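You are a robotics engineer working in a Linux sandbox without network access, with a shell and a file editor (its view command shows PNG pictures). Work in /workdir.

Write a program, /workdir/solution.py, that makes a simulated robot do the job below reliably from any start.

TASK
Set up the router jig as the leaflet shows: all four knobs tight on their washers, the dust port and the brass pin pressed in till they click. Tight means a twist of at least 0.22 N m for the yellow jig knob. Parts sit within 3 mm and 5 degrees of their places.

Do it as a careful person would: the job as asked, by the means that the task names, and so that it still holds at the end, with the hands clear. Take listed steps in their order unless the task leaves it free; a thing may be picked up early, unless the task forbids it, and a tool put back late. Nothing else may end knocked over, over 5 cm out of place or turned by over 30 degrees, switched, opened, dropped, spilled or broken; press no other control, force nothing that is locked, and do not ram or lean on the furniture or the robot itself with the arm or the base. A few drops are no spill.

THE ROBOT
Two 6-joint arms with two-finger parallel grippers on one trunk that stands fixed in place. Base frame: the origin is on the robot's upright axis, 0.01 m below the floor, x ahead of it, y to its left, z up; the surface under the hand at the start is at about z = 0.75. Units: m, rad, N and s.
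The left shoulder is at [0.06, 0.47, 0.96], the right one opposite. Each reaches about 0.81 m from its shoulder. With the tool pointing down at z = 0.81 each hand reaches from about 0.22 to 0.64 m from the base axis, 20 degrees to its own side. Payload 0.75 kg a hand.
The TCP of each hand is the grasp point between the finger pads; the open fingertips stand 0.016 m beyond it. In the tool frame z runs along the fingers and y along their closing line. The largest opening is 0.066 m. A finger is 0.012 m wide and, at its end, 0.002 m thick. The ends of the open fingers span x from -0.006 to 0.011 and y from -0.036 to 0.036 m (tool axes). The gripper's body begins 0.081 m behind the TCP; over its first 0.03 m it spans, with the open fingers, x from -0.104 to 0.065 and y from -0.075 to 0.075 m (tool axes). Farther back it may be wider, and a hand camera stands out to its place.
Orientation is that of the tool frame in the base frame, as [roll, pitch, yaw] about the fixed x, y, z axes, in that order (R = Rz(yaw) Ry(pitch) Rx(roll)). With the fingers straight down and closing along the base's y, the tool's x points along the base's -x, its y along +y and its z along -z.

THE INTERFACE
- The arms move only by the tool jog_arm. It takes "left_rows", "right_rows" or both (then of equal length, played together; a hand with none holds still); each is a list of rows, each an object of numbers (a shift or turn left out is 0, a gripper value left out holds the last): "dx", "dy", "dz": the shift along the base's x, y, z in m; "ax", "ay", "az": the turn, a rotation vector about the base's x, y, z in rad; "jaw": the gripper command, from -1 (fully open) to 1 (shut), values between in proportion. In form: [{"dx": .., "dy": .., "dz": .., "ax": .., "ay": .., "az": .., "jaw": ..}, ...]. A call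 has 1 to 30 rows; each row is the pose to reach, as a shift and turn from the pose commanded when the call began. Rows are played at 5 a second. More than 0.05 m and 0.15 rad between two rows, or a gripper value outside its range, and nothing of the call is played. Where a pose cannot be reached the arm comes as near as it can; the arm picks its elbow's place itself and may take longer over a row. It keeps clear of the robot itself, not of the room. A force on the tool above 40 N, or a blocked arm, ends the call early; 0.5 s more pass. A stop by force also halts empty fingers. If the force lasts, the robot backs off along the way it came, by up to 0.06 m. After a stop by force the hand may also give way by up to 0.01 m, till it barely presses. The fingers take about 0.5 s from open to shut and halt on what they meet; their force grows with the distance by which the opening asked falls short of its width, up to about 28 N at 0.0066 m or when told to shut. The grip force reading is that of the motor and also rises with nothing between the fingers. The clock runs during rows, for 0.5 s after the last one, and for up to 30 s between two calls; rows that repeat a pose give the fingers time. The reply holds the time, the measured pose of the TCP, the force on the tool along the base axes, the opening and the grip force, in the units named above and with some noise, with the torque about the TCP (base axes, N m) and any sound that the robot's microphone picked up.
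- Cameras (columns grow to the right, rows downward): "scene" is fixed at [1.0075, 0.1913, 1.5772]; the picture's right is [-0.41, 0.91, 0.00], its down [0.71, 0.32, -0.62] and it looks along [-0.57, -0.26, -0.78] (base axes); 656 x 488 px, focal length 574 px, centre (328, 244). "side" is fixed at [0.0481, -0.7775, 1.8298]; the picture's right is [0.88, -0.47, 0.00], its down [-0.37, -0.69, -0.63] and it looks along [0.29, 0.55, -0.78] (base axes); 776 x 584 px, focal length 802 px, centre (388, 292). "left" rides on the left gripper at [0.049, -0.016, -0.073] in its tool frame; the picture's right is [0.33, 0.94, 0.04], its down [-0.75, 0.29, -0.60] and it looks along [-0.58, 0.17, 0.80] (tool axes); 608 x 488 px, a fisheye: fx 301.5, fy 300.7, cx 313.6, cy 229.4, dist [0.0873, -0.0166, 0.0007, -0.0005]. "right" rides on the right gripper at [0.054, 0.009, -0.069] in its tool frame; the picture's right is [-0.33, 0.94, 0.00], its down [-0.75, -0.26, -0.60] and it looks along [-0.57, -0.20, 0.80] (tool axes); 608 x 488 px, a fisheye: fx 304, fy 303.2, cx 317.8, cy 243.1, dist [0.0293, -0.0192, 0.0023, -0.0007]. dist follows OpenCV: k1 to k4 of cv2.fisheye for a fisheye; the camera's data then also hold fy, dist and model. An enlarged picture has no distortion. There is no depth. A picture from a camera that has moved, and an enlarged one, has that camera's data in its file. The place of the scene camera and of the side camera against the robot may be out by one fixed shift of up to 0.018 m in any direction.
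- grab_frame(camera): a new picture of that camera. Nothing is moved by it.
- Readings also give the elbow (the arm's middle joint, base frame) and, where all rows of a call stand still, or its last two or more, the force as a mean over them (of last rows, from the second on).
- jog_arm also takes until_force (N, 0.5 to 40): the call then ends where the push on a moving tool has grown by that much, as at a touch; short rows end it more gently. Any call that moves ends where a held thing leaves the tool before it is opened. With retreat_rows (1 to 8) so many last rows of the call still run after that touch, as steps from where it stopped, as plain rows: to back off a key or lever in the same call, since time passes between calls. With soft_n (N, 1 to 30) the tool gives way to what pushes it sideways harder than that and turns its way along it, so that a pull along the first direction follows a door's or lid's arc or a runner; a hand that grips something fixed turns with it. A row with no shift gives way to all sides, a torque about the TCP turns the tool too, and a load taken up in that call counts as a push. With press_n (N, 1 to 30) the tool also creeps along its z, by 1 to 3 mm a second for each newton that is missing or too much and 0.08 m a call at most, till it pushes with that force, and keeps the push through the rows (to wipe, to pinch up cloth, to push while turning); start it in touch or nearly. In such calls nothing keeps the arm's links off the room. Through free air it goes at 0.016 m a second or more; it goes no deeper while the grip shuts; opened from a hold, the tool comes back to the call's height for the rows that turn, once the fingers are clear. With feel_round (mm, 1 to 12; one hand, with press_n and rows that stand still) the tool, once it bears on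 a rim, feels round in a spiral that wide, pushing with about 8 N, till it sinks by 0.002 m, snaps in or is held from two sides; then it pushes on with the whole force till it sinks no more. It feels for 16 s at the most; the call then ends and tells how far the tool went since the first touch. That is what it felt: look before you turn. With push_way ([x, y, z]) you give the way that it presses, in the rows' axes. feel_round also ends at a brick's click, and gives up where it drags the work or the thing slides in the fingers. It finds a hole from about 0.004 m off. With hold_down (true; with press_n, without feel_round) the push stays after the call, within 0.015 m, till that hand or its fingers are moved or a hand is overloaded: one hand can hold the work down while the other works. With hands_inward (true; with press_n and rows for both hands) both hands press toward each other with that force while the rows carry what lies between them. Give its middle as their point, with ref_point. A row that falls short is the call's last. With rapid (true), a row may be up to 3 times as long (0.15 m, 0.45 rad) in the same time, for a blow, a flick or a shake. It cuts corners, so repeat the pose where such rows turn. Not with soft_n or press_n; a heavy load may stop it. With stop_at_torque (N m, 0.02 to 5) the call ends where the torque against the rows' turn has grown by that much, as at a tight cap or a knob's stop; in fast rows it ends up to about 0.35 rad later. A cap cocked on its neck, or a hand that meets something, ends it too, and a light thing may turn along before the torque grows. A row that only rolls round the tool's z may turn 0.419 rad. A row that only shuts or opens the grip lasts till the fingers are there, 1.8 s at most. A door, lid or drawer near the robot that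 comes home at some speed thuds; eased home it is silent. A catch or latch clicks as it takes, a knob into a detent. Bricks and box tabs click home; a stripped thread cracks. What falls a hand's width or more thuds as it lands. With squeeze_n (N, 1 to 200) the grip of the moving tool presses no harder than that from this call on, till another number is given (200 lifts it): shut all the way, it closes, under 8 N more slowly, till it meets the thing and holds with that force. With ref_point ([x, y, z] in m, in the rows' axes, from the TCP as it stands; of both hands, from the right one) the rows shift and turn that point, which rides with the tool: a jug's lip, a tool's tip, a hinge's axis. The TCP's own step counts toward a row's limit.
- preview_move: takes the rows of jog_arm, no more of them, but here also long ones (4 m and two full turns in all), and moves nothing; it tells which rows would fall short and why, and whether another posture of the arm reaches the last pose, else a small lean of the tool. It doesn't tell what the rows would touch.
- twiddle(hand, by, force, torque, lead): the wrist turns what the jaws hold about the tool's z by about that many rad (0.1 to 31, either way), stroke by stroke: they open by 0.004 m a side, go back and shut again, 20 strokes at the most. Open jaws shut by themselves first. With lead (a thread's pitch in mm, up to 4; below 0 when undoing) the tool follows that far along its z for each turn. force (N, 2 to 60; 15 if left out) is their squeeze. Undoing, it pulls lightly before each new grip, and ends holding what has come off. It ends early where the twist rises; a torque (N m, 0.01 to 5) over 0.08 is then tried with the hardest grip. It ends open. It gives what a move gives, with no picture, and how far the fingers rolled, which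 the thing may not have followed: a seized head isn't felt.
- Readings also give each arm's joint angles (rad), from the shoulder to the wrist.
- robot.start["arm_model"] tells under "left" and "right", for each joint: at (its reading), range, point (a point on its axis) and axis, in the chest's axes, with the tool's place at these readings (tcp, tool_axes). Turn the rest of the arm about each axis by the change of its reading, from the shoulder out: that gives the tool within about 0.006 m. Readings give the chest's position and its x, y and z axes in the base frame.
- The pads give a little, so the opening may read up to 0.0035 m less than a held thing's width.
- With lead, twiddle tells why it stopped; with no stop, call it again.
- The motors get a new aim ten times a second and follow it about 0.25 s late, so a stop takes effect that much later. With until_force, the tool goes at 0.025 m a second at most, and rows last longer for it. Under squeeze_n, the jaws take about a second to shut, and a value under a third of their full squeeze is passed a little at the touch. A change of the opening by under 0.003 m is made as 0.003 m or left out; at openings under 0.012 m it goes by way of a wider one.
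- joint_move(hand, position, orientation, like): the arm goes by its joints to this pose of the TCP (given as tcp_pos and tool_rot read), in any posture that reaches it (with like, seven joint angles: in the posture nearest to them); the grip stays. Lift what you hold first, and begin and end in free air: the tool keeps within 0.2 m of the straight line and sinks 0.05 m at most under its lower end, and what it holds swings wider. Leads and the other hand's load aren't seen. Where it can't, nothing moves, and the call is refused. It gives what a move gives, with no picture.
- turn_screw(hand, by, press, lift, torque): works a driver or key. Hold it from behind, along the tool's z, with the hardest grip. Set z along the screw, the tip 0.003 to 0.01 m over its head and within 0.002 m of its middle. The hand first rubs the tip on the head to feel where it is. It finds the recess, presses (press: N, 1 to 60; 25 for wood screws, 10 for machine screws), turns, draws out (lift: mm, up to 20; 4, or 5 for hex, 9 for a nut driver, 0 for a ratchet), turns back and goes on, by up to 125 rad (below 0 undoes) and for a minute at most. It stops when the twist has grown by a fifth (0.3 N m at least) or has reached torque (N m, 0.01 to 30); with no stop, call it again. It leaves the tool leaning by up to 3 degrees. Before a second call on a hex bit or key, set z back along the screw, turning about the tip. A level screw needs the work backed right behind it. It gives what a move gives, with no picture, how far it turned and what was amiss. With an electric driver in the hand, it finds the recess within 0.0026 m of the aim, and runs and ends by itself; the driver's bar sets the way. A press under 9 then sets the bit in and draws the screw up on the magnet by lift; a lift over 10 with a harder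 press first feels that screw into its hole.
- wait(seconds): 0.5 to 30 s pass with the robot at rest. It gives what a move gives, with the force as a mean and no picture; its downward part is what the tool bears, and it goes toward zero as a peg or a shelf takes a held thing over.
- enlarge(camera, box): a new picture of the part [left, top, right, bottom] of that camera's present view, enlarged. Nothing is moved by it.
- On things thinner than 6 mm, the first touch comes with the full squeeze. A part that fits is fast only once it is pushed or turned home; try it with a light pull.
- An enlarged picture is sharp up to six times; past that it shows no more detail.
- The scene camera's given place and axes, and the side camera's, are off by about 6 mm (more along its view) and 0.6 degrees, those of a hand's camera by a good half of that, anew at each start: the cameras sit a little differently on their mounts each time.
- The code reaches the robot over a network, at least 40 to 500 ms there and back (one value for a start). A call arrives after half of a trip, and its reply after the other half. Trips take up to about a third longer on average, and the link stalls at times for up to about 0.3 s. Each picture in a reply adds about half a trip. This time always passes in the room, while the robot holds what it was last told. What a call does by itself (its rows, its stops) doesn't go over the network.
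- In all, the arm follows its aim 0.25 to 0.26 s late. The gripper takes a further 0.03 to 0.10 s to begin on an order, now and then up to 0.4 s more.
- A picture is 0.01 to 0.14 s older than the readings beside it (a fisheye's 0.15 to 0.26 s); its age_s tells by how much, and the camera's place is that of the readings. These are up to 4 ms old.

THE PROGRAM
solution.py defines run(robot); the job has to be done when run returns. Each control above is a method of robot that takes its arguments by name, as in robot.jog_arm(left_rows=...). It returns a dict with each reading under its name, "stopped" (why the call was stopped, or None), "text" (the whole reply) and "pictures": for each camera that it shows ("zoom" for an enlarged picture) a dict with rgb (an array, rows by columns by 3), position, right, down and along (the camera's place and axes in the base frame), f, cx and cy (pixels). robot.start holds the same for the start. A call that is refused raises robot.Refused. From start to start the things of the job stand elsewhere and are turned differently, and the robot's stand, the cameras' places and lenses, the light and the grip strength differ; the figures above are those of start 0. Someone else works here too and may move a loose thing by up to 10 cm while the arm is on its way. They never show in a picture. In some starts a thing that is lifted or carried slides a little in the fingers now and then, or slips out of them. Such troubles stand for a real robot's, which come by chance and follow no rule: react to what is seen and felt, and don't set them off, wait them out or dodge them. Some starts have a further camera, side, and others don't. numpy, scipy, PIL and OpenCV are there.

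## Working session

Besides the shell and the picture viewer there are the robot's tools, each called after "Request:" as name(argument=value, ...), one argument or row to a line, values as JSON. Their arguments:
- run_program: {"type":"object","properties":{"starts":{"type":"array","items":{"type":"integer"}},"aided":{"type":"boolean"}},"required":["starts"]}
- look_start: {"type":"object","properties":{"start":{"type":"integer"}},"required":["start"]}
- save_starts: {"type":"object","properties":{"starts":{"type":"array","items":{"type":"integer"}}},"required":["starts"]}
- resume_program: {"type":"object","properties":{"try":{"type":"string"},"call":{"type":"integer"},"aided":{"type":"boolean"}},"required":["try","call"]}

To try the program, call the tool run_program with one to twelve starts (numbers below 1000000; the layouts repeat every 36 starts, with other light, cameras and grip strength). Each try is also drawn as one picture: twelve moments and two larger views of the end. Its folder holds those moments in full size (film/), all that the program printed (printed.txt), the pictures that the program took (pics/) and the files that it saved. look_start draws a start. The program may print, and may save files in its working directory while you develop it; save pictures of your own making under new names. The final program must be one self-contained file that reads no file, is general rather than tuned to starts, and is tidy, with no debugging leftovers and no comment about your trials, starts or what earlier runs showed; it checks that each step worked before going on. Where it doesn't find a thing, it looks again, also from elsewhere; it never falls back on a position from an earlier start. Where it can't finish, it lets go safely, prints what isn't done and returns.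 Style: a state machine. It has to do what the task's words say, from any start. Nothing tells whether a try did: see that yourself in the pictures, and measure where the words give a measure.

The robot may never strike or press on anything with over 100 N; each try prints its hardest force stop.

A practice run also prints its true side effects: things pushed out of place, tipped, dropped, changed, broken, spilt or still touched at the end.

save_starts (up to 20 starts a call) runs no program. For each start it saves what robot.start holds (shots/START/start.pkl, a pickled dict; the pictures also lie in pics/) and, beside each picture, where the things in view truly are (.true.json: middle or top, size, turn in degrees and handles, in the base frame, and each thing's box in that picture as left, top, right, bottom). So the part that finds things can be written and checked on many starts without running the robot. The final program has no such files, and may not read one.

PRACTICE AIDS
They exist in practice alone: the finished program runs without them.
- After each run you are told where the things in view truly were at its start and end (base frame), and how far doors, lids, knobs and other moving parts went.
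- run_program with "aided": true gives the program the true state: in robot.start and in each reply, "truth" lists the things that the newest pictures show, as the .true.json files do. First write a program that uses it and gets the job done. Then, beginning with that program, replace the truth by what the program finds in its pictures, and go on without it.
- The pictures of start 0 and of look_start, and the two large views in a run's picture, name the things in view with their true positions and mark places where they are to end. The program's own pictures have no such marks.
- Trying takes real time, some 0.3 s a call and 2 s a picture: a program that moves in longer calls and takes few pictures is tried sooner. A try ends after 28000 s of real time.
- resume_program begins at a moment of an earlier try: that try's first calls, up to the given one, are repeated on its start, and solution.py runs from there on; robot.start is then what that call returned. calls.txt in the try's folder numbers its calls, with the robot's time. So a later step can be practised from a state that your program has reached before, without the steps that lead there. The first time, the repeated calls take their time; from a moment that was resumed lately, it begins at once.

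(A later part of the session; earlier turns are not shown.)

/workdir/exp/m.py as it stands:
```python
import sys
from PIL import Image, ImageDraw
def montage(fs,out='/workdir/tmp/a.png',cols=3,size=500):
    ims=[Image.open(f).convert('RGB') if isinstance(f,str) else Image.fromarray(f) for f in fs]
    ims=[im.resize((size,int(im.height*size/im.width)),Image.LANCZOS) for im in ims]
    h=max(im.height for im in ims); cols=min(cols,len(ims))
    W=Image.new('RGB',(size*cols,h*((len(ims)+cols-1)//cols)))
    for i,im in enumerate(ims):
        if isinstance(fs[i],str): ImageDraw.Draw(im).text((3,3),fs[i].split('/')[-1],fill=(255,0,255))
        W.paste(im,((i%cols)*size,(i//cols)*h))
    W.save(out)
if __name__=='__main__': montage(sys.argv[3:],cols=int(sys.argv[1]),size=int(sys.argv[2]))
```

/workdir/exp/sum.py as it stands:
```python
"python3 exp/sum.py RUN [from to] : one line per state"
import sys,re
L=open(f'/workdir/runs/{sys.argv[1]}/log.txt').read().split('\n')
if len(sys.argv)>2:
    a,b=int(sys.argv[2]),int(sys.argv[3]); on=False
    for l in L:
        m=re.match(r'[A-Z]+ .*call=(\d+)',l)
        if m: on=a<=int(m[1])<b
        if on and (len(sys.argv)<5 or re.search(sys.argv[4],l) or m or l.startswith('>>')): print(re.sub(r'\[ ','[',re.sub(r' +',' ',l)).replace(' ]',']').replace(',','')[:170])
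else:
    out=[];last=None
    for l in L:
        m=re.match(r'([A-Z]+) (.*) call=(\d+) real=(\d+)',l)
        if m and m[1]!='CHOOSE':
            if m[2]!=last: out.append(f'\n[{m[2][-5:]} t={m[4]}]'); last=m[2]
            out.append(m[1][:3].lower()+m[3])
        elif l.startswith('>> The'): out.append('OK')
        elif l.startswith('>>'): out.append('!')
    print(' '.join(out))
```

```bash
cd /workdir && cat src/c_parts.py; grep -n "^def \|^[A-Z]" src/a_geom.py src/b_shapes.py | cut -c1-140
```

```text
# ---------------------------------------------------------------- the parts, in millimetres at full size

FENCE_STUDS = [(110, 55), (-110, 55)]
COMB_STUDS = [(88, -38), (-52, -38)]
BIT_HOLE, PIN_HOLE, PORT_HOLE = (0, 32), (-132, 6), (0, 3)
BASE_HEIGHT, FENCE_HEIGHT, COMB_HEIGHT, WASHER_HEIGHT, BOARD_HEIGHT = 24, 40, 18, 9, 10
FENCE_STUD_HEIGHT, COMB_STUD_HEIGHT, DOWEL_HEIGHT, DOWEL_SPACING = 61.5, 39.6, 11.2, 42


def base_shape(scale):
    shape = Shape(scale).block(rectangle(-150, 150, -80, 80), 2.5 - BASE_HEIGHT, 0)
    shape.line(ring(circle(14.9, BIT_HOLE), 0), EZ, 2).line(ring(circle(4.1, PIN_HOLE), 0), EZ, 2)
    posts = [(spot, FENCE_STUD_HEIGHT) for spot in FENCE_STUDS] + [(spot, COMB_STUD_HEIGHT) for spot in COMB_STUDS]
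    posts += [((x - DOWEL_SPACING, y), DOWEL_HEIGHT) for x, y in COMB_STUDS]
    for spot, top in posts:
        shape.lathe([(4, 0, None), (4, top - 1.6, 0), (2.6, top, 0)], spot)
    return shape


def fence_shape(scale):
    shape = Shape(scale).block(rectangle(-145, 145, -17, 17), 0, FENCE_HEIGHT)
    for x, _ in FENCE_STUDS:
        shape.line(ring(circle(4.5, (x, 0)), FENCE_HEIGHT), EZ, 3)
    shape.line(ring(circle(10.2, PORT_HOLE), FENCE_HEIGHT), EZ, 3)
    return shape.line([(-20, -17, 0), (-20, -17, 24), (20, -17, 24), (20, -17, 0)], -EY, 2, closed=False)


def comb_shape(scale):
    shape = Shape(scale).block(rectangle(-64, 22, -16, 12), 0, COMB_HEIGHT)
    for x, (z, facing) in itertools.product((0, -DOWEL_SPACING), ((COMB_HEIGHT, EZ), (0, -EZ))):
        shape.line(ring(circle(4.5, (x, 0)), z), facing, 2)
    for k, x in enumerate(np.arange(22, -50, -7)):
        tooth = np.array([(x - 4, 12), (x, 12), (x - 13, 38), (x - 16, 38)])
        shape.block(tooth, 0, COMB_HEIGHT, 0.7 if k in (0, 10) else 0.12)
    return shape


def washer_shape(scale):
    shape = Shape(scale).lathe([(13.7, 0, 0), (14, 0.3, 1), (14, 8.7, 1), (13.7, WASHER_HEIGHT, 0)])
    return shape.line(ring(circle(4.45), WASHER_HEIGHT), EZ, 1.5).line(ring(circle(4.45), 0), -EZ, 1.5)


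def knob_shape(scale):
    def star(radius):
        a = np.arange(72) * 2 * np.pi / 72
        return np.c_[np.cos(a), np.sin(a)] * (radius + 2.55 * np.cos(6 * a))[:, None]

    shape = Shape(scale).lathe([(11, 0, 0), (11, 9.2, None)])
    outer, inner = star(18.45), star(17.9)
    shape.loft([ring(inner, 9.2), ring(outer, 9.8), ring(outer, 22), ring(inner, 22.6)], [0.5, 0, 0, 0.5])
    core = circle(16, sides=12)
    shape.bulk(ring(core, 9.2), ring(core, 22.6))
    for k in range(3):
        lobes = np.roll(outer, 4 - 12 * k, axis=0)[np.r_[0:9:2, 36:45:2]]
        shape.bulk(ring(lobes, 9.2), ring(lobes, 22.6))
    return shape.line(ring(circle(6.55), 22.6), EZ).line(ring(circle(4.3), 0), -EZ)


def pin_shape(scale):
    shape = Shape(scale).lathe([(2.7, -11, 0), (3.9, -9.8, 0), (3.9, 0, None)], weight=2)
    return shape.lathe([(7, 0, 0.5), (7, 29.7, 0), (6.2, 31.5, 0), (4.4, 32.3, 0)])


def port_shape(scale):
    shape = Shape(scale).lathe([(8.8, -10, 0), (9.9, -8.9, 0), (9.9, 0, None)], weight=1.5)
    shape.lathe([(15.5, 0, 0.3), (15.5, 3.6, 0.3)]).lathe([(13.5, 3.6, None), (13.5, 34, 0.3)])
    return shape.line(ring(circle(11), 34), EZ, 0.3)


def board_shape(scale):
    shape = Shape(scale).bulk(*(ring(rectangle(-420, 420, -165, 165), z) for z in (-BOARD_HEIGHT, 0)))
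    shape.line(ring(rectangle(-417, 417, -162, 162), 0.1), EZ)
    for y, half in ((60, 17), (-40, 11)):
        shape.block(rectangle(-340 - half, -340 + half, y - half, y + half), 0, 12, 0.3)
    return shape


# ---------------------------------------------------------------- the gripper, in its tool frame

WIDEST = 0.066
TIP, TIP_EDGE = 16.9, (-0.85, 9.3)
PAD_CENTRE = np.array([4.2, 0, 11.9]) * MM
LENS = np.array([52, 0, -71]) * MM


def finger_section(z, opening, side):
    """The outline of a finger at z millimetres along the tool."""
    back = (TIP - z) / (TIP + 20)
    inner, outer = opening / MM / 2 + np.array([-0.27 + 3.4 * min(back, 1), 0.5 + 15.5 * min(back, 1.7)])
    bulge = 12 * np.clip(back - 1, 0, 0.5)
    x0, x1 = TIP_EDGE[0] - 12.35 * back, TIP_EDGE[1] + 7.9 * back + bulge
    return ring(rectangle(x0, x1, *sorted((side * inner, side * outer))), z)


def finger_shape(opening):
    shape = Shape(1)
    for side in (1, -1):
        root, bulge, middle, tip = (finger_section(z, opening, side) for z in (-81, -40, -20, TIP))
        shape.loft([middle, tip], [None, 0]).bulk(middle, tip).bulk(root, bulge, middle)
    return shape


# ---------------------------------------------------------------- kinds of parts and their seats

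ROUND = 24
ON_SIDE = spin(EY, np.pi / 2)


@dataclass(frozen=True)
class Grip:
    """The deepest point of a pinch, the width there, and a frame with y across the pinch and z toward the hand."""
    point: tuple
    width: float
    cost: float = 0.0
    frame: np.ndarray = field(default_factory=lambda: np.eye(3))
    on_axis: bool = False


@dataclass(frozen=True, eq=False)
class Kind:
    """A kind of part. Its tint is the range of log(red/green), log(green/blue) and brightness;
    lies lists the ways it can lie, the usual one first; a part that is pressed in
    has a crown: the height of its top, and the opening of the fingers that press on it."""
    name: str
    build: object
    sides: int
    tint: tuple
    grips: tuple = ()
    lies: tuple = (np.eye(3),)
    crown: tuple = ()


BOARD = Kind("parts board", board_shape, 1, ((-0.3, 0.03), (-0.1, 0.2), (40, 135)))
BASE = Kind("base", base_shape, 1, ((-0.05, 0.22), (0.05, 0.5), (120, 255)))
PIN = Kind("brass pin", pin_shape, ROUND, ((0.03, 0.4), (0.35, 1.1), (60, 190)),
           (Grip((-5.5, 0, 20), 14, 0, ON_SIDE), Grip((0, 0, 14), 14)), (ON_SIDE.T, spin(EX, np.pi)), (32, 4))
PORT = Kind("dust port", port_shape, ROUND, ((-0.1, 0.2), (-0.15, 0.2), (5, 65)),
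            (Grip((-6, 0, 21), 27, 0, ON_SIDE), Grip((0, 0, 16), 27)),
            (spin(EY, -93.8 * DEG), np.eye(3), spin(EX, np.pi)), (34, 20))
FENCE = Kind("fence", fence_shape, 1, ((0.2, 0.6), (0.2, 0.75), (70, 210)),
             (Grip((0, 0, 27), 34), Grip((-27, 0, 24), 34, 3), Grip((27, 0, 24), 34, 3)))
COMB = Kind("comb", comb_shape, 1, ((0.55, 1.5), (-0.15, 0.35), (50, 190)),
            (Grip((-21, 11, 4), 54), Grip((-21, 11, 10), 54, 2)))
WASHER = Kind("washer", washer_shape, ROUND, ((-0.08, 0.12), (-0.08, 0.12), (165, 255)),
              (Grip((0, 0, 1.5), 28), Grip((0, 0, 4), 28, 3)), (np.eye(3), ON_SIDE.T))
KNOB = Kind("knob", knob_shape, 6, ((0.0, 0.4), (0.55, 2.0), (70, 220)),
            (Grip((0, 0, 11), 36.4, on_axis=True), Grip((0, 0, 10), 42, 7, spin(EZ, np.pi / 2))),
            tuple(spin(EX, angle * DEG) for angle in (0, 51, 90, 180)))


@functools.lru_cache(maxsize=40)
def shape_of(kind, scale):
    return kind.build(scale)


def lying(shape, rotations, spot):
    """Poses with these rotations that rest on the level of the spot, with their middles over it."""
    corners = shape.corners @ np.swapaxes(rotations, -1, -2)
    middle = (corners.min(-2) + corners.max(-2)) / 2
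    middle[..., 2] = corners[..., 2].min(-1)
    return pose(spot - middle, rotations)


def pinches(point, frame, leans, on_axis=False):
    """Tool poses that put the fingertips' lowest corner at the point, leaning about the line of the pinch."""
    lean, flip = lattice(leans, (0, np.pi)).T
    rotations = spin(EY, lean) @ spin(EZ, flip) @ DOWN
    corners = np.array([(x, 0, TIP) for x in TIP_EDGE]) * MM
    positions = -rotations @ (PAD_CENTRE * [not on_axis, 1, 1])
    positions[:, 2] = -(corners @ np.swapaxes(rotations, 1, 2))[..., 2].min(1)
    return pose(point, frame) @ pose(positions, rotations)


@functools.lru_cache(maxsize=40)
def grasps_of(kind, scale):
    """The tool's poses on a part of this kind, with the width and the cost of each."""
    poses, widths, costs = [], [], []
    body = hand_points(0)[2][0]
    for grip in kind.grips:
        tools = pinches(np.array(grip.point) * scale * MM, grip.frame, np.arange(-50, 51, 5) * DEG, grip.on_axis)
        free = [T for T in tools if shape_of(kind, scale).solids.gap(apply(T, body)).min() > 8 * MM]
        poses += free
        widths += [grip.width * scale * MM] * len(free)
        end_on = [unit(apply(T, LENS) - apply(T, PAD_CENTRE))[2] if kind.crown else 0 for T in free]
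        costs += [grip.cost + 12 * max(cosine - 0.8, 0) for cosine in end_on]
    return np.array(poses), np.array(widths), np.array(costs)


@dataclass(eq=False)
class Seat:
    """A part's place on the base, how far it slides down its guide to get there, and the seat below it."""
    kind: Kind
    spot: tuple
    depth: float
    under: object = None
    part: object = None
    fast: bool = False
    done: bool = False
    setbacks: int = 0


@dataclass(eq=False)
class Part:
    kind: Kind
    T: np.ndarray
    failures: int = 0


def seats_in_order():
    """The seats in the order of the leaflet."""
    fence = Seat(FENCE, (0, FENCE_STUDS[0][1], 0), FENCE_STUD_HEIGHT)
    port = Seat(PORT, (PORT_HOLE[0], fence.spot[1] + PORT_HOLE[1], FENCE_HEIGHT), 10, fence)
    combs = [Seat(COMB, (*spot, 0), COMB_STUD_HEIGHT) for spot in COMB_STUDS]
    washers = [Seat(WASHER, (*spot, FENCE_HEIGHT), fence.depth - FENCE_HEIGHT, fence) for spot in FENCE_STUDS]
    washers += [Seat(WASHER, (*comb.spot[:2], COMB_HEIGHT), comb.depth - COMB_HEIGHT, comb) for comb in combs]
    knobs = [Seat(KNOB, (*w.spot[:2], w.spot[2] + WASHER_HEIGHT), w.depth - WASHER_HEIGHT, w) for w in washers]
    return [Seat(PIN, (*PIN_HOLE, 0), 11), fence, port, *combs, *washers, *knobs]

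src/a_geom.py:15:MM = 1e-3
src/a_geom.py:16:DEG = np.pi / 180
src/a_geom.py:17:EX, EY, EZ = np.eye(3)
src/a_geom.py:22:def norm(v):
src/a_geom.py:26:def unit(v):
src/a_geom.py:30:def lengths(vectors):
src/a_geom.py:34:def lattice(*ticks):
src/a_geom.py:38:def wrap(angle, period=2 * np.pi):
src/a_geom.py:42:def rot(vector):
src/a_geom.py:46:def rotvec(matrix):
src/a_geom.py:50:def rot_between(a, b):
src/a_geom.py:58:def angle_between(a, b):
src/a_geom.py:62:def heading(vector):
src/a_geom.py:66:def level(angle):
src/a_geom.py:70:def spin(axis, angles):
src/a_geom.py:77:def pose(position=(0, 0, 0), rotation=np.eye(3)):
src/a_geom.py:83:def flat(position, yaw=0.0):
src/a_geom.py:87:def inv(T):
src/a_geom.py:91:def apply(T, points):
src/a_geom.py:97:def shifted(T, shift):
src/a_geom.py:101:def turned(T, rotation, about):
src/a_geom.py:105:def moved(T, step):
src/a_geom.py:110:def step_between(A, B):
src/a_geom.py:114:def blend(A, B, share):
src/a_geom.py:118:def tilt_of(T):
src/b_shapes.py:42:def circle(radius, centre=(0, 0), sides=40):
src/b_shapes.py:47:def rectangle(x0, x1, y0, y1):
src/b_shapes.py:51:def ring(outline, z):
```

```bash
cd /workdir && for s in 3 5 11; do python3 exp/sum.py 013_start$s | cut -c1-400 | head -8; done; python3 exp/sum.py 013_start3 150 260 'push|jog|offset|dest|plan'
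```

```text
[ t=0] cal0 sea76 
[s pin t=297] pul125 tak146 car161 che188 pre191 che206 ! rec209 sea213 tak213 ! rec224 ! rec228 ! rec229 ! rec233 ! rec236 ! rec239 ! rec243 ! rec246 ! sea263 
[fence t=836] tak382 tak385 car399 che420 OK 
[ port t=909] tak423 car436 pul443 tak469 car482 che521 pre524 ! rec548 sea552 che683 ! rec686 sea690 tak820 car831 che862 pre865 ! rec878 ! sea883 
[comb t=2198] tak1020 car1032 che1053 OK tak1056 car1064 che1078 OK 
[asher t=2308] tak1081 car1096 ! rec1231 car1233 tak1237 tak1239 car1253 ! rec1386 car1388 tak1392 tak1394 car1408 ! rec1539 car1541 tak1547 car1561 ! rec1696 car1698 tak1703 car1713 ! rec1844 car1846 tak1852 tak1854 car1868 che1888 OK tak1891 car1905 che1940 OK tak1943 car1958 ! rec2008 car2011 tak2018 car2025 che2045 OK tak2048 car2063 che2086 OK 
[knob t=3807] tak2089 car2100 tig2121 che2227 OK tak2231 car2242 tak2250 car2266 ! rec2388 car2390 tak2397 car2411 tig2444 che2552 OK tak2556 car2573 tig2608 che2710 OK tak2714 car2726 tak2734 car2748 ! rec2874 car2876 tak2883 car2897 tig3000 che3002 ! rec3006 sea3010 fin3154 !

[ t=0] cal0 sea71 
[s pin t=267] pul108 tak129 car143 tak151 car164 che180 pre183 che204 OK 
[fence t=444] tak207 car217 che236 OK 
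[ port t=498] tak239 car250 che293 pre296 ! rec313 sea318 che318 ! rec321 sea325 tak325 car333 che351 pre354 che375 OK 
[comb t=764] pul378 pul402 tak425 car433 che451 OK tak454 car461 che482 OK 
[asher t=974] tak485 car494 che545 OK tak548 car564 che588 OK tak591 tak593 car607 che739 OK tak742 car756 che888 OK 
[knob t=1676] tak891 car906 tak911 ! rec916 sea920 tak923 car939 tak944 ! rec946 sea950 tak953 ! rec967 ! sea971 tak971 car986 tig1018 che1113 OK ! rec1117 sea1121 ! rec1124 sea1128 tak1131 tak1134 car1142 tak1148 car1159 tak1166 car1177 tak1183 car1191 tak1198 car1205 tak1211 car1225 tak1231 car1241 tak1248 car1257 tak1264 car1273 tak1279 car1290 tak1297 car1305 tak1312 car1321 tak1328 car1342 ta

[ t=0] cal0 sea78 
[s pin t=285] pul119 tak144 car158 che179 pre182 che199 OK 
[fence t=416] tak202 car214 tak223 car234 che253 OK 
[ port t=509] tak256 car265 ! rec392 sea408 tak411 car421 che476 pre479 ! rec500 sea505 che505 ! rec509 ! sea513 
[comb t=992] pul513 tak536 car546 che560 OK tak563 car574 ! rec575 sea582 tak585 car593 che607 OK 
[asher t=1163] tak610 car625 ! rec754 sea769 tak772 car787 ! rec916 car918 tak924 tak926 car940 ! rec1071 car1073 tak1079 tak1082 car1093 ! rec1223 ! rec1227 ! rec1232 ! rec1238 ! rec1243 ! rec1248 ! rec1254 ! rec1260 ! rec1265 fin1265 ! !
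CARRY brass pin call=161 real=351 cpu=46
 dest True [570.6 93.7 771.6] lean 51 cam 0.8
 offset [0.8 -1.6 16.3] tilt 13 F [0.3 -1.9 1.7]
 offset [-0.2 0.4 9.] tilt 23 F [-7.6 4.6 6.9]
 offset [-0.3 -0.1 8.7] tilt 3 F [-1.0 1.0 6.4]
 offset [0.6 1.3 17.2] tilt 14 F [5.1 -5.8 -6.2]
 offset [0.1 0.7 8.4] tilt 22 F [-8.1 9.4 8.0]
 offset [-0.1 0.3 6.6] tilt 31 F [1.4 -2.7 7.9]
CHECK brass pin call=188 real=402 cpu=47
 offset [-0.2 0.6 5.9] tilt 59 F [6.2 -6.5 -5.3]
PRESS brass pin call=191 real=407 cpu=47
 offset [-0.2 0.7 5.9] tilt 57 F [-10.2 7.0 0.6]
 offset [-0.2 0.7 5.9] tilt 57 F [-10.2 7.0 0.6]
 push 6 F [-3.8 1.9 7.0] tip [-0.9 -0.2 1.] lean 14
 push 10 F [-8.2 5.5 9.7] tip [-2.7 0.6 0.5] lean 14
 push 14 F [7.3 -6.9 15.7] tip [-3.5 1.2 -1.7] lean 14
 push 18 F [-5.8 4.0 17.8] tip [-4.9 0.7 -2.7] lean 14
 jog201 q6=-2.72 w=3.8 g=0.0 F [-9.1 5.7 19.2] M [-0.26 -0.41 -0.01] ['heard: snap']
 push 21 F [-9.1 5.7 19.2] tip [-5.2 1. -4.9] lean 14
 push 24 F [3.4 -4.0 23.7] tip [-5.5 1.3 -5.] lean 14
 push 27 F [0.4 -1.9 33.3] tip [-4.9 1.2 -5.4] lean 14
 jog205 q6=-2.72 w=0.0 g=21.8 F [0.9 -1.1 -5.0] M [-0.09 -0.2 -0.02] []
CHECK brass pin call=206 real=431 cpu=47
 offset [2. -2.1 2.4] tilt 54 F [14.6 -11.3 0.4]
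>> Setback in CHECK: the brass pin doesn't sit in its place
RECOVER brass pin call=209 real=435 cpu=47
SEARCH brass pin call=213 real=441 cpu=48
CHOOSE brass pin call=213 real=441 cpu=48
 plan brass pin seat left 1.1 at [565.2 94.4 773.3] lean 25 open 24
TAKE brass pin call=213 real=441 cpu=48
 jog222 q6=0.10 w=11.8 g=28.2 F [-7.0 4.5 1.2] M [-0.16 -0.17 -0.04] []
>> Setback in TAKE: the brass pin doesn't show in the fingers
RECOVER brass pin call=224 real=457 cpu=48
>> Setback in RECOVER: the left arm can't follow a straight line there
RECOVER brass pin call=228 real=476 cpu=49
 jog229 q6=-2.63 w=12.0 g=28.3 F [5.1 -3.1 -2.7] M [0.18 0.28 -0.03] ['stopped in row 7 (left hand): the force on the tool passed its limit at 40 N (the readings are from
>> Setback in RECOVER: the left arm's move ended early: stopped in row 7 (left hand): the force on the tool passed its limit at 40 N (the readings are from after the stop
RECOVER brass pin call=229 real=479 cpu=49
 dest NONE
>> Setback in RECOVER: the left arm can't follow a straight line there
RECOVER brass pin call=233 real=491 cpu=50
 dest NONE
>> Setback in RECOVER: the left arm can't follow a straight line there
RECOVER brass pin call=236 real=500 cpu=51
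 dest NONE
 jog239 q6=-2.56 w=11.8 g=27.9 F [-14.2 10.5 -3.5] M [-0.08 -0.17 0.02] ['stopped in row 2 (left hand): the force on the tool passed its limit at 40 N (the readings are f
>> Setback in RECOVER: the left arm's move ended early: stopped in row 2 (left hand): the force on the tool passed its limit at 40 N (the readings are from after the stop
RECOVER brass pin call=239 real=507 cpu=51
 dest NONE
>> Setback in RECOVER: the left arm can't follow a straight line there
RECOVER brass pin call=243 real=518 cpu=52
 dest NONE
 jog246 q6=-2.54 w=11.8 g=27.8 F [3.6 -3.0 -3.3] M [0.0 -0.24 0.05] ['stopped in row 3 (left hand): the force on the tool passed its limit at 40 N (the readings are from 
>> Setback in RECOVER: the left arm's move ended early: stopped in row 3 (left hand): the force on the tool passed its limit at 40 N (the readings are from after the stop
RECOVER brass pin call=246 real=526 cpu=53
>> SKIP brass pin
```

```bash
cd /workdir && python3 exp/sum.py 013_start3 480 600 'push|jog|offset|dest|plan'; python3 exp/sum.py 013_start5 280 330 'push|jog|offset|dest|plan'
```

```text
CARRY dust port call=482 real=1008 cpu=109
 dest True [490. 14.4 809.5] lean 55 cam -0.8
 offset [0. -0.8 16.6] tilt 15 F [-5.4 6.8 2.1]
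 offset [2. -0.4 9.5] tilt 9 F [-8.0 12.5 7.0]
 offset [0.7 -1.5 14.2] tilt 29 F [0.0 -0.9 -5.4]
 offset [1.9 0.1 9.6] tilt 49 F [-8.3 9.8 7.1]
 offset [0.4 -0.2 14.7] tilt 22 F [-0.9 -0.7 -5.0]
 offset [0.4 0.6 8.] tilt 19 F [-0.8 0.2 6.3]
 offset [0.3 1.1 6.6] tilt 10 F [-8.7 10.9 8.6]
CHECK dust port call=521 real=1092 cpu=110
 offset [0.6 1.3 5.9] tilt 18 F [1.6 -0.7 -5.7]
PRESS dust port call=524 real=1096 cpu=110
 offset [0.8 0.4 5.5] tilt 6 F [1.3 -2.9 3.0]
 offset [0.8 0.4 5.5] tilt 6 F [1.3 -2.9 3.0]
 push 6 F [1.3 -1.5 3.3] tip [-0.3 0.4 1.7] lean 14
 push 10 F [4.6 -4.9 11.2] tip [-1.9 2.4 1.1] lean 14
 push 14 F [7.2 -6.8 17.8] tip [-1.7 3.4 0.1] lean 14
 push 18 F [4.6 -4.0 21.2] tip [-1.7 3.4 0.1] lean 14
 push 21 F [9.8 -10.5 26.6] tip [-2.1 4.4 -0.7] lean 14
 push 24 F [-0.9 2.2 25.4] tip [-2.2 4.5 -1.3] lean 14
 push 27 F [11.1 -9.8 35.5] tip [-2.2 4.5 -1.3] lean 14
 push 30 F [9.8 -8.2 36.5] tip [-2.2 4.5 -1.3] lean 14
 push 32 F [0.4 0.1 31.1] tip [-2.8 5.2 -2.1] lean 14
 push 34 F [0.8 0.4 31.5] tip [-3.1 5.5 -2.2] lean 14
 jog547 q6=0.01 w=0.0 g=21.8 F [0.2 -0.3 -3.0] M [-0.18 -0.15 0.01] []
>> Setback in PRESS: the dust port didn't click
RECOVER dust port call=548 real=1140 cpu=110
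SEARCH dust port call=552 real=1148 cpu=110
CHECK dust port call=293 real=608 cpu=48
 offset [-0.1 -1.2 6.2] tilt 22 F [-1.7 2.5 -4.6]
PRESS dust port call=296 real=613 cpu=48
 offset [-0.1 0.1 6.3] tilt 5 F [4.1 -3.9 3.2]
 offset [-0.1 0.1 6.3] tilt 5 F [4.1 -3.9 3.2]
 push 6 F [2.1 -2.4 4.0] tip [-0.4 0.1 0.8] lean 10
 push 10 F [-0.3 1.3 8.7] tip [-0.8 2.6 -2.3] lean 10
 push 14 F [2.7 0.3 15.1] tip [-1.7 3. -3.] lean 10
 push 18 F [-5.9 7.3 17.9] tip [-1.5 3.4 -3.4] lean 10
 push 21 F [9.2 -9.2 27.7] tip [-0.9 4. -3.6] lean 10
 push 24 F [7.6 -7.6 25.0] tip [-0.9 4. -3.6] lean 10
 push 27 F [11.8 -10.6 33.8] tip [-1.9 3.9 -4.7] lean 10
 push 30 F [11.0 -11.4 36.4] tip [-1.9 3.9 -4.7] lean 10
 jog313 q6=2.64 w=19.1 g=0.1 F [-11.4 10.8 -1.7] M [-0.16 -0.12 0.02] ['stopped in row 3 (left hand): the force on the tool passed its limit at 40 N (the readings are fro
>> Setback in PRESS: the left arm's move ended early: stopped in row 3 (left hand): the force on the tool passed its limit at 40 N (the readings are from after the stop);
RECOVER dust port call=313 real=646 cpu=49
SEARCH dust port call=318 real=653 cpu=49
CHOOSE dust port call=318 real=653 cpu=49
CHECK dust port call=318 real=653 cpu=49
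 offset [3. 0.7 2.9] tilt 43 F [-4.9 2.5 0.4]
>> Setback in CHECK: the dust port doesn't sit in its place
RECOVER dust port call=321 real=659 cpu=49
SEARCH dust port call=325 real=665 cpu=50
CHOOSE dust port call=325 real=665 cpu=50
 plan dust port seat left 0.5 at [466.8 4. 812.4] lean 22 open 37
TAKE dust port call=325 real=665 cpu=50
 jog331 q6=0.35 w=24.8 g=32.5 F [2.7 -5.3 8.9] M [0.23 0.26 -0.01] []
```

```bash
cd /workdir && ls runs/013_start11 | grep -v '^see\|^state' ; head -c 1500 runs/013_start11/printed.txt; python3 exp/sum.py 013_start11 476 510 'push|jog|offset|dest|plan|#';  python3 exp/sum.py 013_start5 333 376 'push|jog|offset|dest|plan|#'; du -sh runs; df -h . | tail -1
```

```text
calls.txt
film
film.png
log.pkl
log.txt
pics
printed.txt
solution.py
Setback in CARRY: the dust port doesn't go onto its place
Setback in PRESS: the left arm's move ended early: stopped in row 3 (left hand): the force on the tool passed 
Setback in CHECK: the dust port doesn't sit in its place
SKIP dust port
Setback in CARRY: the left arm's move ended early: stopped in row 6 (left hand): the held thing left the tool;
Setback in CARRY: the washer doesn't go onto its place
Setback in CARRY: the washer doesn't go onto its place
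Setback in CARRY: the right arm can't follow a straight line there
Setback in CARRY: the washer doesn't go onto its place
Setback in RECOVER: the right arm's move ended early: out of reach
Setback in RECOVER: the right arm's move ended early: out of reach
Setback in RECOVER: the right arm's move ended early: out of reach
Setback in RECOVER: the right arm's move ended early: out of reach
Setback in RECOVER: the right arm's move ended early: out of reach
Setback in RECOVER: the right arm's move ended early: out of reach
Setback in RECOVER: the right arm's move ended early: out of reach
Setback in RECOVER: the right arm's move ended early: out of reach
Setback in FINISH: the right arm's move ended early: out of reach
Not done: washer, washer, washer, washer, knob, knob, knob, knob
real 2201 cpu 99
CHECK dust port call=476 real=928 cpu=58
 #91 jig sup=0.84/0.77 n=193 d=[-1.1 -1.2 0.5] [-0. 0. -3.]
 #92 dust port sup=0.87/0.83 n=386 d=[-1.1 -1.1 1.3] [10. 5. -5.]
 offset [0.5 0.7 5.7] tilt 12 F [-1.5 1.1 -5.2]
PRESS dust port call=479 real=932 cpu=58
 #93 jig sup=0.85/0.81 n=195 d=[-0.8 2.2 -1.2] [-3. 1. -5.]
 #94 dust port sup=0.84/0.77 n=339 d=[-0.6 2. -2.3] [-5. -4. -15.]
 offset [0.6 0.8 5.2] tilt 6 F [4.1 -3.3 4.0]
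 offset [0.6 0.8 5.2] tilt 6 F [4.1 -3.3 4.0]
 push 6 F [-3.1 1.9 2.5] tip [-1.3 0.2 2.1] lean 14
 push 10 F [6.9 -7.1 14.2] tip [-2.2 1.3 0.9] lean 14
 push 14 F [9.9 -9.2 19.2] tip [-2.7 1.8 -0.1] lean 14
 push 18 F [8.3 -8.8 22.8] tip [-2.9 2. 0.4] lean 14
 push 21 F [-5.1 4.3 18.0] tip [-3. 2.1 0.7] lean 14
 push 24 F [-9.1 6.5 19.4] tip [-3.5 2.6 0.2] lean 14
 push 27 F [-0.4 -0.1 24.6] tip [-3.8 2.9 -1.1] lean 14
 jog500 q6=-0.04 w=18.8 g=0.0 F [-11.1 10.1 -1.5] M [-0.17 -0.13 0.04] ['stopped in row 3 (left hand): the force on the tool passed its limit at 40 N (the readings are fr
>> Setback in PRESS: the left arm's move ended early: stopped in row 3 (left hand): the force on the tool passed its limit at 40 N (the readings are from after the stop);
RECOVER dust port call=500 real=971 cpu=59
 #95 jig sup=0.88/0.84 n=283 d=[-1.7 -1.6 -0.1] [-1. 1. 4.]
SEARCH dust port call=505 real=977 cpu=59
CHOOSE dust port call=505 real=978 cpu=59
CHECK dust port call=505 real=978 cpu=59
 #96 jig sup=0.79/0.70 n=429 d=[1.5 0.2 -0.7] [-1. 3. -3.]
 #97 dust port sup=0.64/0.38 n=324 d=[-4.2 3.2 -3.8] [-80. -37. -7.]
 offset [-2.3 -2.5 3.4] tilt 77 F [-5.2 5.3 1.1]
>> Setback in CHECK: the dust port doesn't sit in its place
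RECOVER dust port call=509 real=986 cpu=59
 #98 jig sup=0.85/0.81 n=230 d=[0.7 -0.8 0.1] [-0. 1. 0.]
>> SKIP dust port
CARRY dust port call=333 real=680 cpu=50
 dest True [467.8 1.2 809.1] lean 20 cam -0.3
 #66 dust port sup=0.72/0.52 n=258 d=[0.1 -0.1 0.] [-4. -3. 7.]
 #67 jig sup=0.60/0.30 n=456 d=[0. 1. 0.] [-1. -1. -7.]
 #68 dust port sup=0.81/0.67 n=126 d=[-0.1 0. -0.] [1. 4. 4.]
 offset [0.3 -0.7 15.5] tilt 7 F [2.7 -3.6 1.9]
 #69 dust port sup=0.87/0.82 n=110 d=[-0.1 0.2 -0.1] [15. 9. 1.]
 offset [0.1 -0.3 3.1] tilt 10 F [5.1 -5.8 5.0]
CHECK dust port call=351 real=719 cpu=51
 #70 jig sup=0.87/0.86 n=472 d=[1.1 0.5 -0.5] [-2. -3. 2.]
 #71 dust port sup=0.86/0.71 n=344 d=[0.9 0.5 0.7] [-4. -3. -3.]
 offset [0. -0.1 3.2] tilt 6 F [-1.1 1.8 -4.8]
PRESS dust port call=354 real=723 cpu=51
 #72 jig sup=0.85/0.71 n=266 d=[-1.4 -0.9 0.2] [-3. 1. -1.]
 #73 dust port sup=0.88/0.80 n=350 d=[-1.4 -0.5 0.4] [11. 16. -2.]
 offset [0.4 0.2 2.7] tilt 23 F [-1.7 1.9 1.9]
 offset [0.4 0.2 2.7] tilt 23 F [-1.7 1.9 1.9]
 push 6 F [-3.9 4.1 2.0] tip [-0.5 1.5 0.6] lean 10
 jog370 q6=2.64 w=19.8 g=0.1 F [-6.3 5.8 8.7] M [-0.07 -0.25 0.02] ['heard: snap']
 push 10 F [-6.3 5.8 8.7] tip [-1.2 2.8 -0.9] lean 10
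 push 14 F [0.0 -0.1 13.1] tip [-1.5 2.5 -0.8] lean 10
 push 18 F [11.3 -11.2 21.2] tip [-1.2 2.9 -1.5] lean 10
 jog374 q6=2.64 w=0.0 g=25.9 F [-1.8 1.9 -5.4] M [-0.15 -0.1 0.0] []
CHECK dust port call=375 real=758 cpu=51
 #74 jig sup=0.88/0.73 n=398 d=[-0.5 -1. 0.4] [-3. 0. -0.]
 #75 dust port sup=0.90/0.88 n=325 d=[0.1 -0.5 -1.7] [-96. 13. 7.]
 offset [0.9 -0.4 1.1] tilt 84 F [14.1 -10.6 2.3]
>> The dust port is in its place.
1.7G	runs
/dev/vda        252G  3.3G   78G   5% /
```

```bash
cd /workdir && python3 exp/m.py 3 520 runs/013_start11/see094.jpg runs/013_start11/see097.jpg runs/013_start5/see073.jpg runs/013_start5/see075.jpg $(python3 exp/sum.py 013_start3 191 209 '#.*pin' | grep -o '#[0-9]*' | tr -d '#' | xargs printf 'runs/013_start3/see%03d.jpg ')
```

```text
(no output)
```

View /workdir/tmp/a.png

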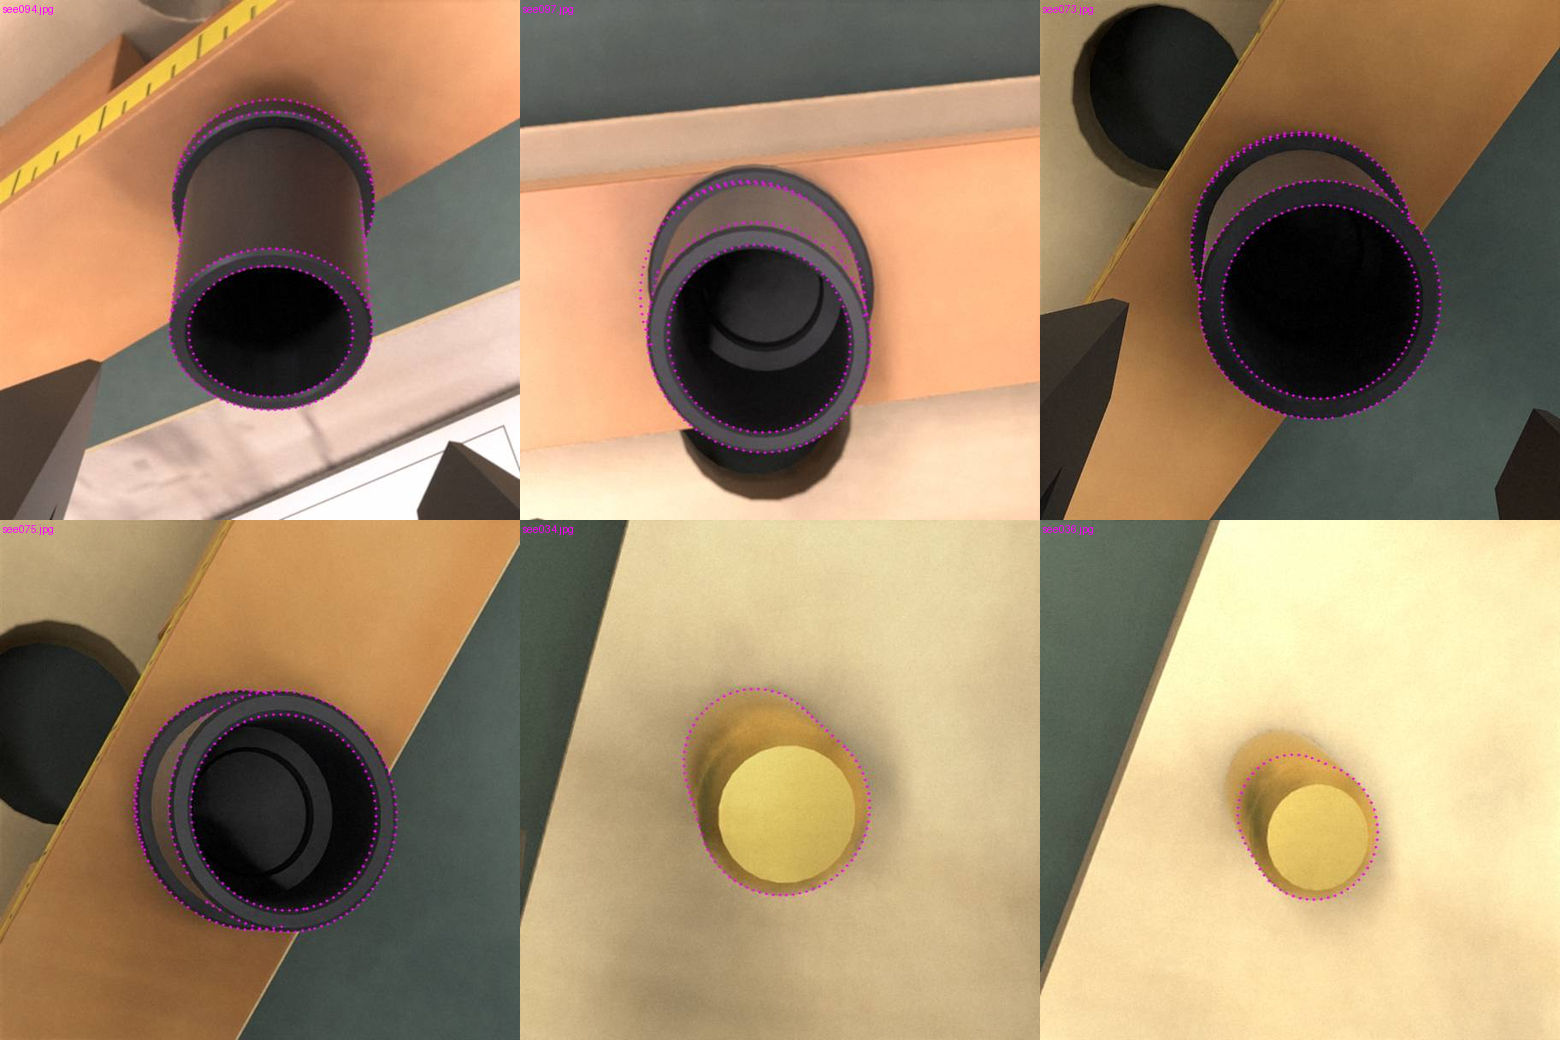

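```bash
cd /workdir && python3 exp/sum.py 013_start14 | tail -1; python3 exp/sum.py 013_start9 | tail -1; python3 exp/sum.py 013_start3 2121 2231 'stop_at|offset' | sed "s/{'stop_at_torque': 0.3}//" | uniq | tail -28;  python3 exp/sum.py 013_start3 2444 2556 'stop_at|offset' | sed "s/{'stop_at_torque': 0.3}//" | uniq| tail -9; python3 exp/sum.py 013_start5 1018 1117 'stop_at|offset' | sed "s/{'stop_at_torque': 0.3}//" | uniq| tail -9; for s in 9 14; do python3 exp/sum.py 013_start$s 0 9999 'stop_at|offset' | sed "s/{'stop_at_torque': 0.3}//" | uniq| tail -16|head -12; done; grep -h "stop_at.*stopped" runs/013_start{3,9}/log.txt | cut -c90-500
```

```text
[knob t=480] tak211 car221 tak228 car241 tig260 ! rec364 sea374 che374 tig377 che390 OK fin394 OK
[knob t=395] tak196 car203 tig219 che323 OK fin327 OK
 jog2123  q6=2.90 w=33.6 g=28.1 F [0.3 -0.7 10.4] M [0.07 -0.03 0.03] []
 offset [0.2 0.3 6.2] tilt 15 F [-2.0 -3.1 1.9]
 jog2137  q6=1.49 w=33.4 g=27.9 F [-3.3 -5.1 3.9] M [0.38 -0.39 0.07] []
 jog2138  q6=2.90 w=33.4 g=27.9 F [2.6 1.3 1.6] M [0.1 -0.01 0.13] []
 offset [0.5 0.2 4.9] tilt 17 F [-13.5 -9.7 -0.2]
 jog2151  q6=1.45 w=33.6 g=28.1 F [0.3 0.5 5.7] M [-0.22 0.22 0.03] []
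 jog2152  q6=2.90 w=33.6 g=27.7 F [9.5 7.4 7.6] M [-0.12 0.33 0.07] []
 offset [0.4 0.1 4.] tilt 15 F [9.2 8.8 11.9]
 jog2166  q6=1.46 w=33.4 g=28.0 F [-6.3 -4.8 6.2] M [0.08 0.11 0.06] []
 jog2167  q6=2.90 w=33.4 g=27.7 F [8.5 6.6 9.5] M [-0.03 0.31 0.05] []
 offset [0.1 0.1 2.8] tilt 14 F [2.7 2.1 -0.7]
 jog2181  q6=1.45 w=33.4 g=28.3 F [4.7 4.6 1.4] M [0.1 -0.01 0.07] []
 jog2182  q6=2.90 w=33.4 g=28.6 F [-13.6 -13.9 -0.2] M [0.42 -0.23 0.02] []
 offset [0.5 -0.1 2.] tilt 14 F [-4.3 -5.3 -0.4]
 jog2196  q6=1.46 w=33.6 g=28.2 F [9.7 8.7 -0.7] M [-0.49 0.14 0.1] []
 jog2197  q6=2.61 w=33.6 g=27.8 F [2.1 0.8 -2.5] M [-0.13 -0.02 0.02] []
 jog2198  q6=2.90 w=33.6 g=27.5 F [-1.9 -2.6 -0.6] M [-0.1 -0.23 0.04] []
 offset [0.3 0.2 1.3] tilt 14 F [13.8 11.9 -0.4]
 jog2211  q6=-1.20 w=33.4 g=28.0 F [5.6 5.1 -4.9] M [0.04 0.24 0.08] []
 jog2212  q6=-0.05 w=33.4 g=28.4 F [-2.3 -1.4 -7.6] M [-0.22 -0.13 0.04] []
 jog2213  q6=1.10 w=33.6 g=27.9 F [-13.6 -10.2 -8.8] M [-0.17 -0.26 0.04] []
 jog2214  q6=2.25 w=33.4 g=28.1 F [4.0 3.5 -1.1] M [-0.1 0.07 0.04] []
 jog2215  q6=2.90 w=33.4 g=27.9 F [-1.1 -1.7 -7.6] M [0.2 -0.16 0.07] []
 offset [0.3 0.1 -0.1] tilt 13 F [16.9 14.3 -0.5]
 jog2226  q6=-1.61 w=33.4 g=27.9 F [4.9 5.0 0.0] M [-0.14 0.45 -0.09] ['stopped in row 20 (right hand): the torque grew by the amount asked; the co
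CHECK knob call=2227 real=4348 cpu=316
 offset [0.2 0.3 -0.5] tilt 14 F [-1.7 -0.8 -5.1]
>> The knob is in its place.
 offset [0.2 0.4 1.9] tilt 27 F [5.1 -3.2 10.0]
 jog2535  q6=-1.27 w=33.6 g=27.9 F [5.9 -0.6 11.6] M [0.21 0.02 0.02] []
 jog2536  q6=-2.43 w=33.6 g=28.4 F [4.9 -1.7 4.2] M [0.17 -0.13 0.05] []
 jog2537  q6=-2.90 w=33.6 g=28.0 F [9.8 -7.3 6.4] M [0.23 -0.03 0.04] []
 offset [0.1 0.2 0.8] tilt 24 F [13.2 -10.5 -0.2]
 jog2551  q6=1.76 w=34.4 g=28.0 F [-0.4 0.6 0.2] M [0.01 0.11 -0.04] ['stopped in row 17 (left hand): the torque grew by the amount asked; the comm
CHECK knob call=2552 real=5307 cpu=345
 offset [-0.2 -0.1 0.2] tilt 12 F [0.3 -0.1 -5.2]
>> The knob is in its place.
 jog1095  q6=0.03 w=33.8 g=32.9 F [2.2 2.5 -1.4] M [0.28 -0.22 0.03] []
 jog1096  q6=1.18 w=33.8 g=33.0 F [1.9 4.0 -1.3] M [0.29 -0.15 0.11] []
 jog1097  q6=2.33 w=33.8 g=32.9 F [1.9 2.9 -1.8] M [0.34 -0.32 0.03] []
 jog1098  q6=2.90 w=33.8 g=32.6 F [2.0 3.6 -2.8] M [0.26 -0.19 0.07] []
 offset [0.4 -0.1 0.6] tilt 21 F [5.7 5.8 -0.2]
 jog1112  q6=-1.24 w=34.2 g=33.6 F [0.6 1.6 0.8] M [0.03 -0.29 -0.17] ['stopped in row 29 (right hand): the torque grew by the amount asked; the co
CHECK knob call=1113 real=2488 cpu=156
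 offset [-0.1 -0. 0.1] tilt 41 F [0.1 1.1 -4.6]
>> The knob is in its place.
 jog291  q6=1.45 w=34.6 g=32.9 F [8.4 11.6 -0.2] M [-0.4 -0.1 0.04] []
 jog292  q6=2.91 w=34.6 g=32.6 F [2.2 4.1 -1.5] M [-0.19 0.33 0.06] []
 offset [-0. 0.1 1.4] tilt 12 F [5.8 7.2 -0.2]
 jog304  q6=-1.55 w=34.6 g=33.3 F [8.5 11.3 0.0] M [-0.06 -0.02 0.05] []
 jog305  q6=-0.41 w=34.6 g=32.7 F [3.0 2.6 -0.1] M [0.21 -0.07 0.1] []
 jog306  q6=0.74 w=34.6 g=32.8 F [1.0 1.6 0.3] M [0.46 -0.31 0.07] []
 jog307  q6=1.89 w=34.6 g=33.0 F [1.0 0.7 0.3] M [0.56 -0.54 0.07] []
 jog308  q6=2.90 w=34.6 g=33.5 F [7.0 9.0 -0.4] M [0.04 0.17 0.09] []
 offset [-0. 0.2 0.4] tilt 13 F [5.5 7.4 -0.1]
 jog322  q6=-2.02 w=35.5 g=33.0 F [-5.2 -4.9 0.0] M [0.18 -0.14 0.05] ['stopped in row 10 (right hand): the force on the tool passed its limit at 4
CHECK knob call=323 real=777 cpu=46
 offset [0.1 0.2 0.1] tilt 13 F [-1.1 -2.8 -4.9]
 jog360  q6=-2.88 w=34.3 g=24.2 F [-0.8 1.2 -2.1] M [0.09 0.05 0.56] []
>> Setback in TIGHTEN: the base is not where it was
RECOVER knob call=364 real=984 cpu=64
SEARCH knob call=374 real=1003 cpu=67
CHOOSE knob call=374 real=1003 cpu=67
CHECK knob call=374 real=1003 cpu=67
 offset [-0.1 0.5 0.1] tilt 18 F [8.9 -6.2 -1.8]
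TIGHTEN knob call=377 real=1008 cpu=68
 offset [-0.1 0.3 0.] tilt 23 F [1.9 -0.8 5.8]
 jog389  q6=2.31 w=34.0 g=24.3 F [1.3 -0.2 1.3] M [-0.22 -0.07 -0.38] ['stopped in row 4 (left hand): the torque grew by the amount asked; the comm
CHECK knob call=390 real=1031 cpu=68
 offset [-0.1 0.3 0.1] tilt 26 F [-1.8 2.0 -5.4]
45, -0.09] ['stopped in row 20 (right hand): the torque grew by the amount asked; the commanded pose is now the measured one']
1, -0.04] ['stopped in row 17 (left hand): the torque grew by the amount asked; the commanded pose is now the measured one']
.12, -0.11] ['stopped in row 29 (right hand): the torque grew by the amount asked; the commanded pose is now the measured one']
, -0.29] ['stopped in row 15 (left hand): the torque grew by the amount asked; the commanded pose is now the measured one']
.14, 0.05] ['stopped in row 10 (right hand): the force on the tool passed its limit at 40 N (the readings are from after the stop); the commanded pose is now the measured one']
```

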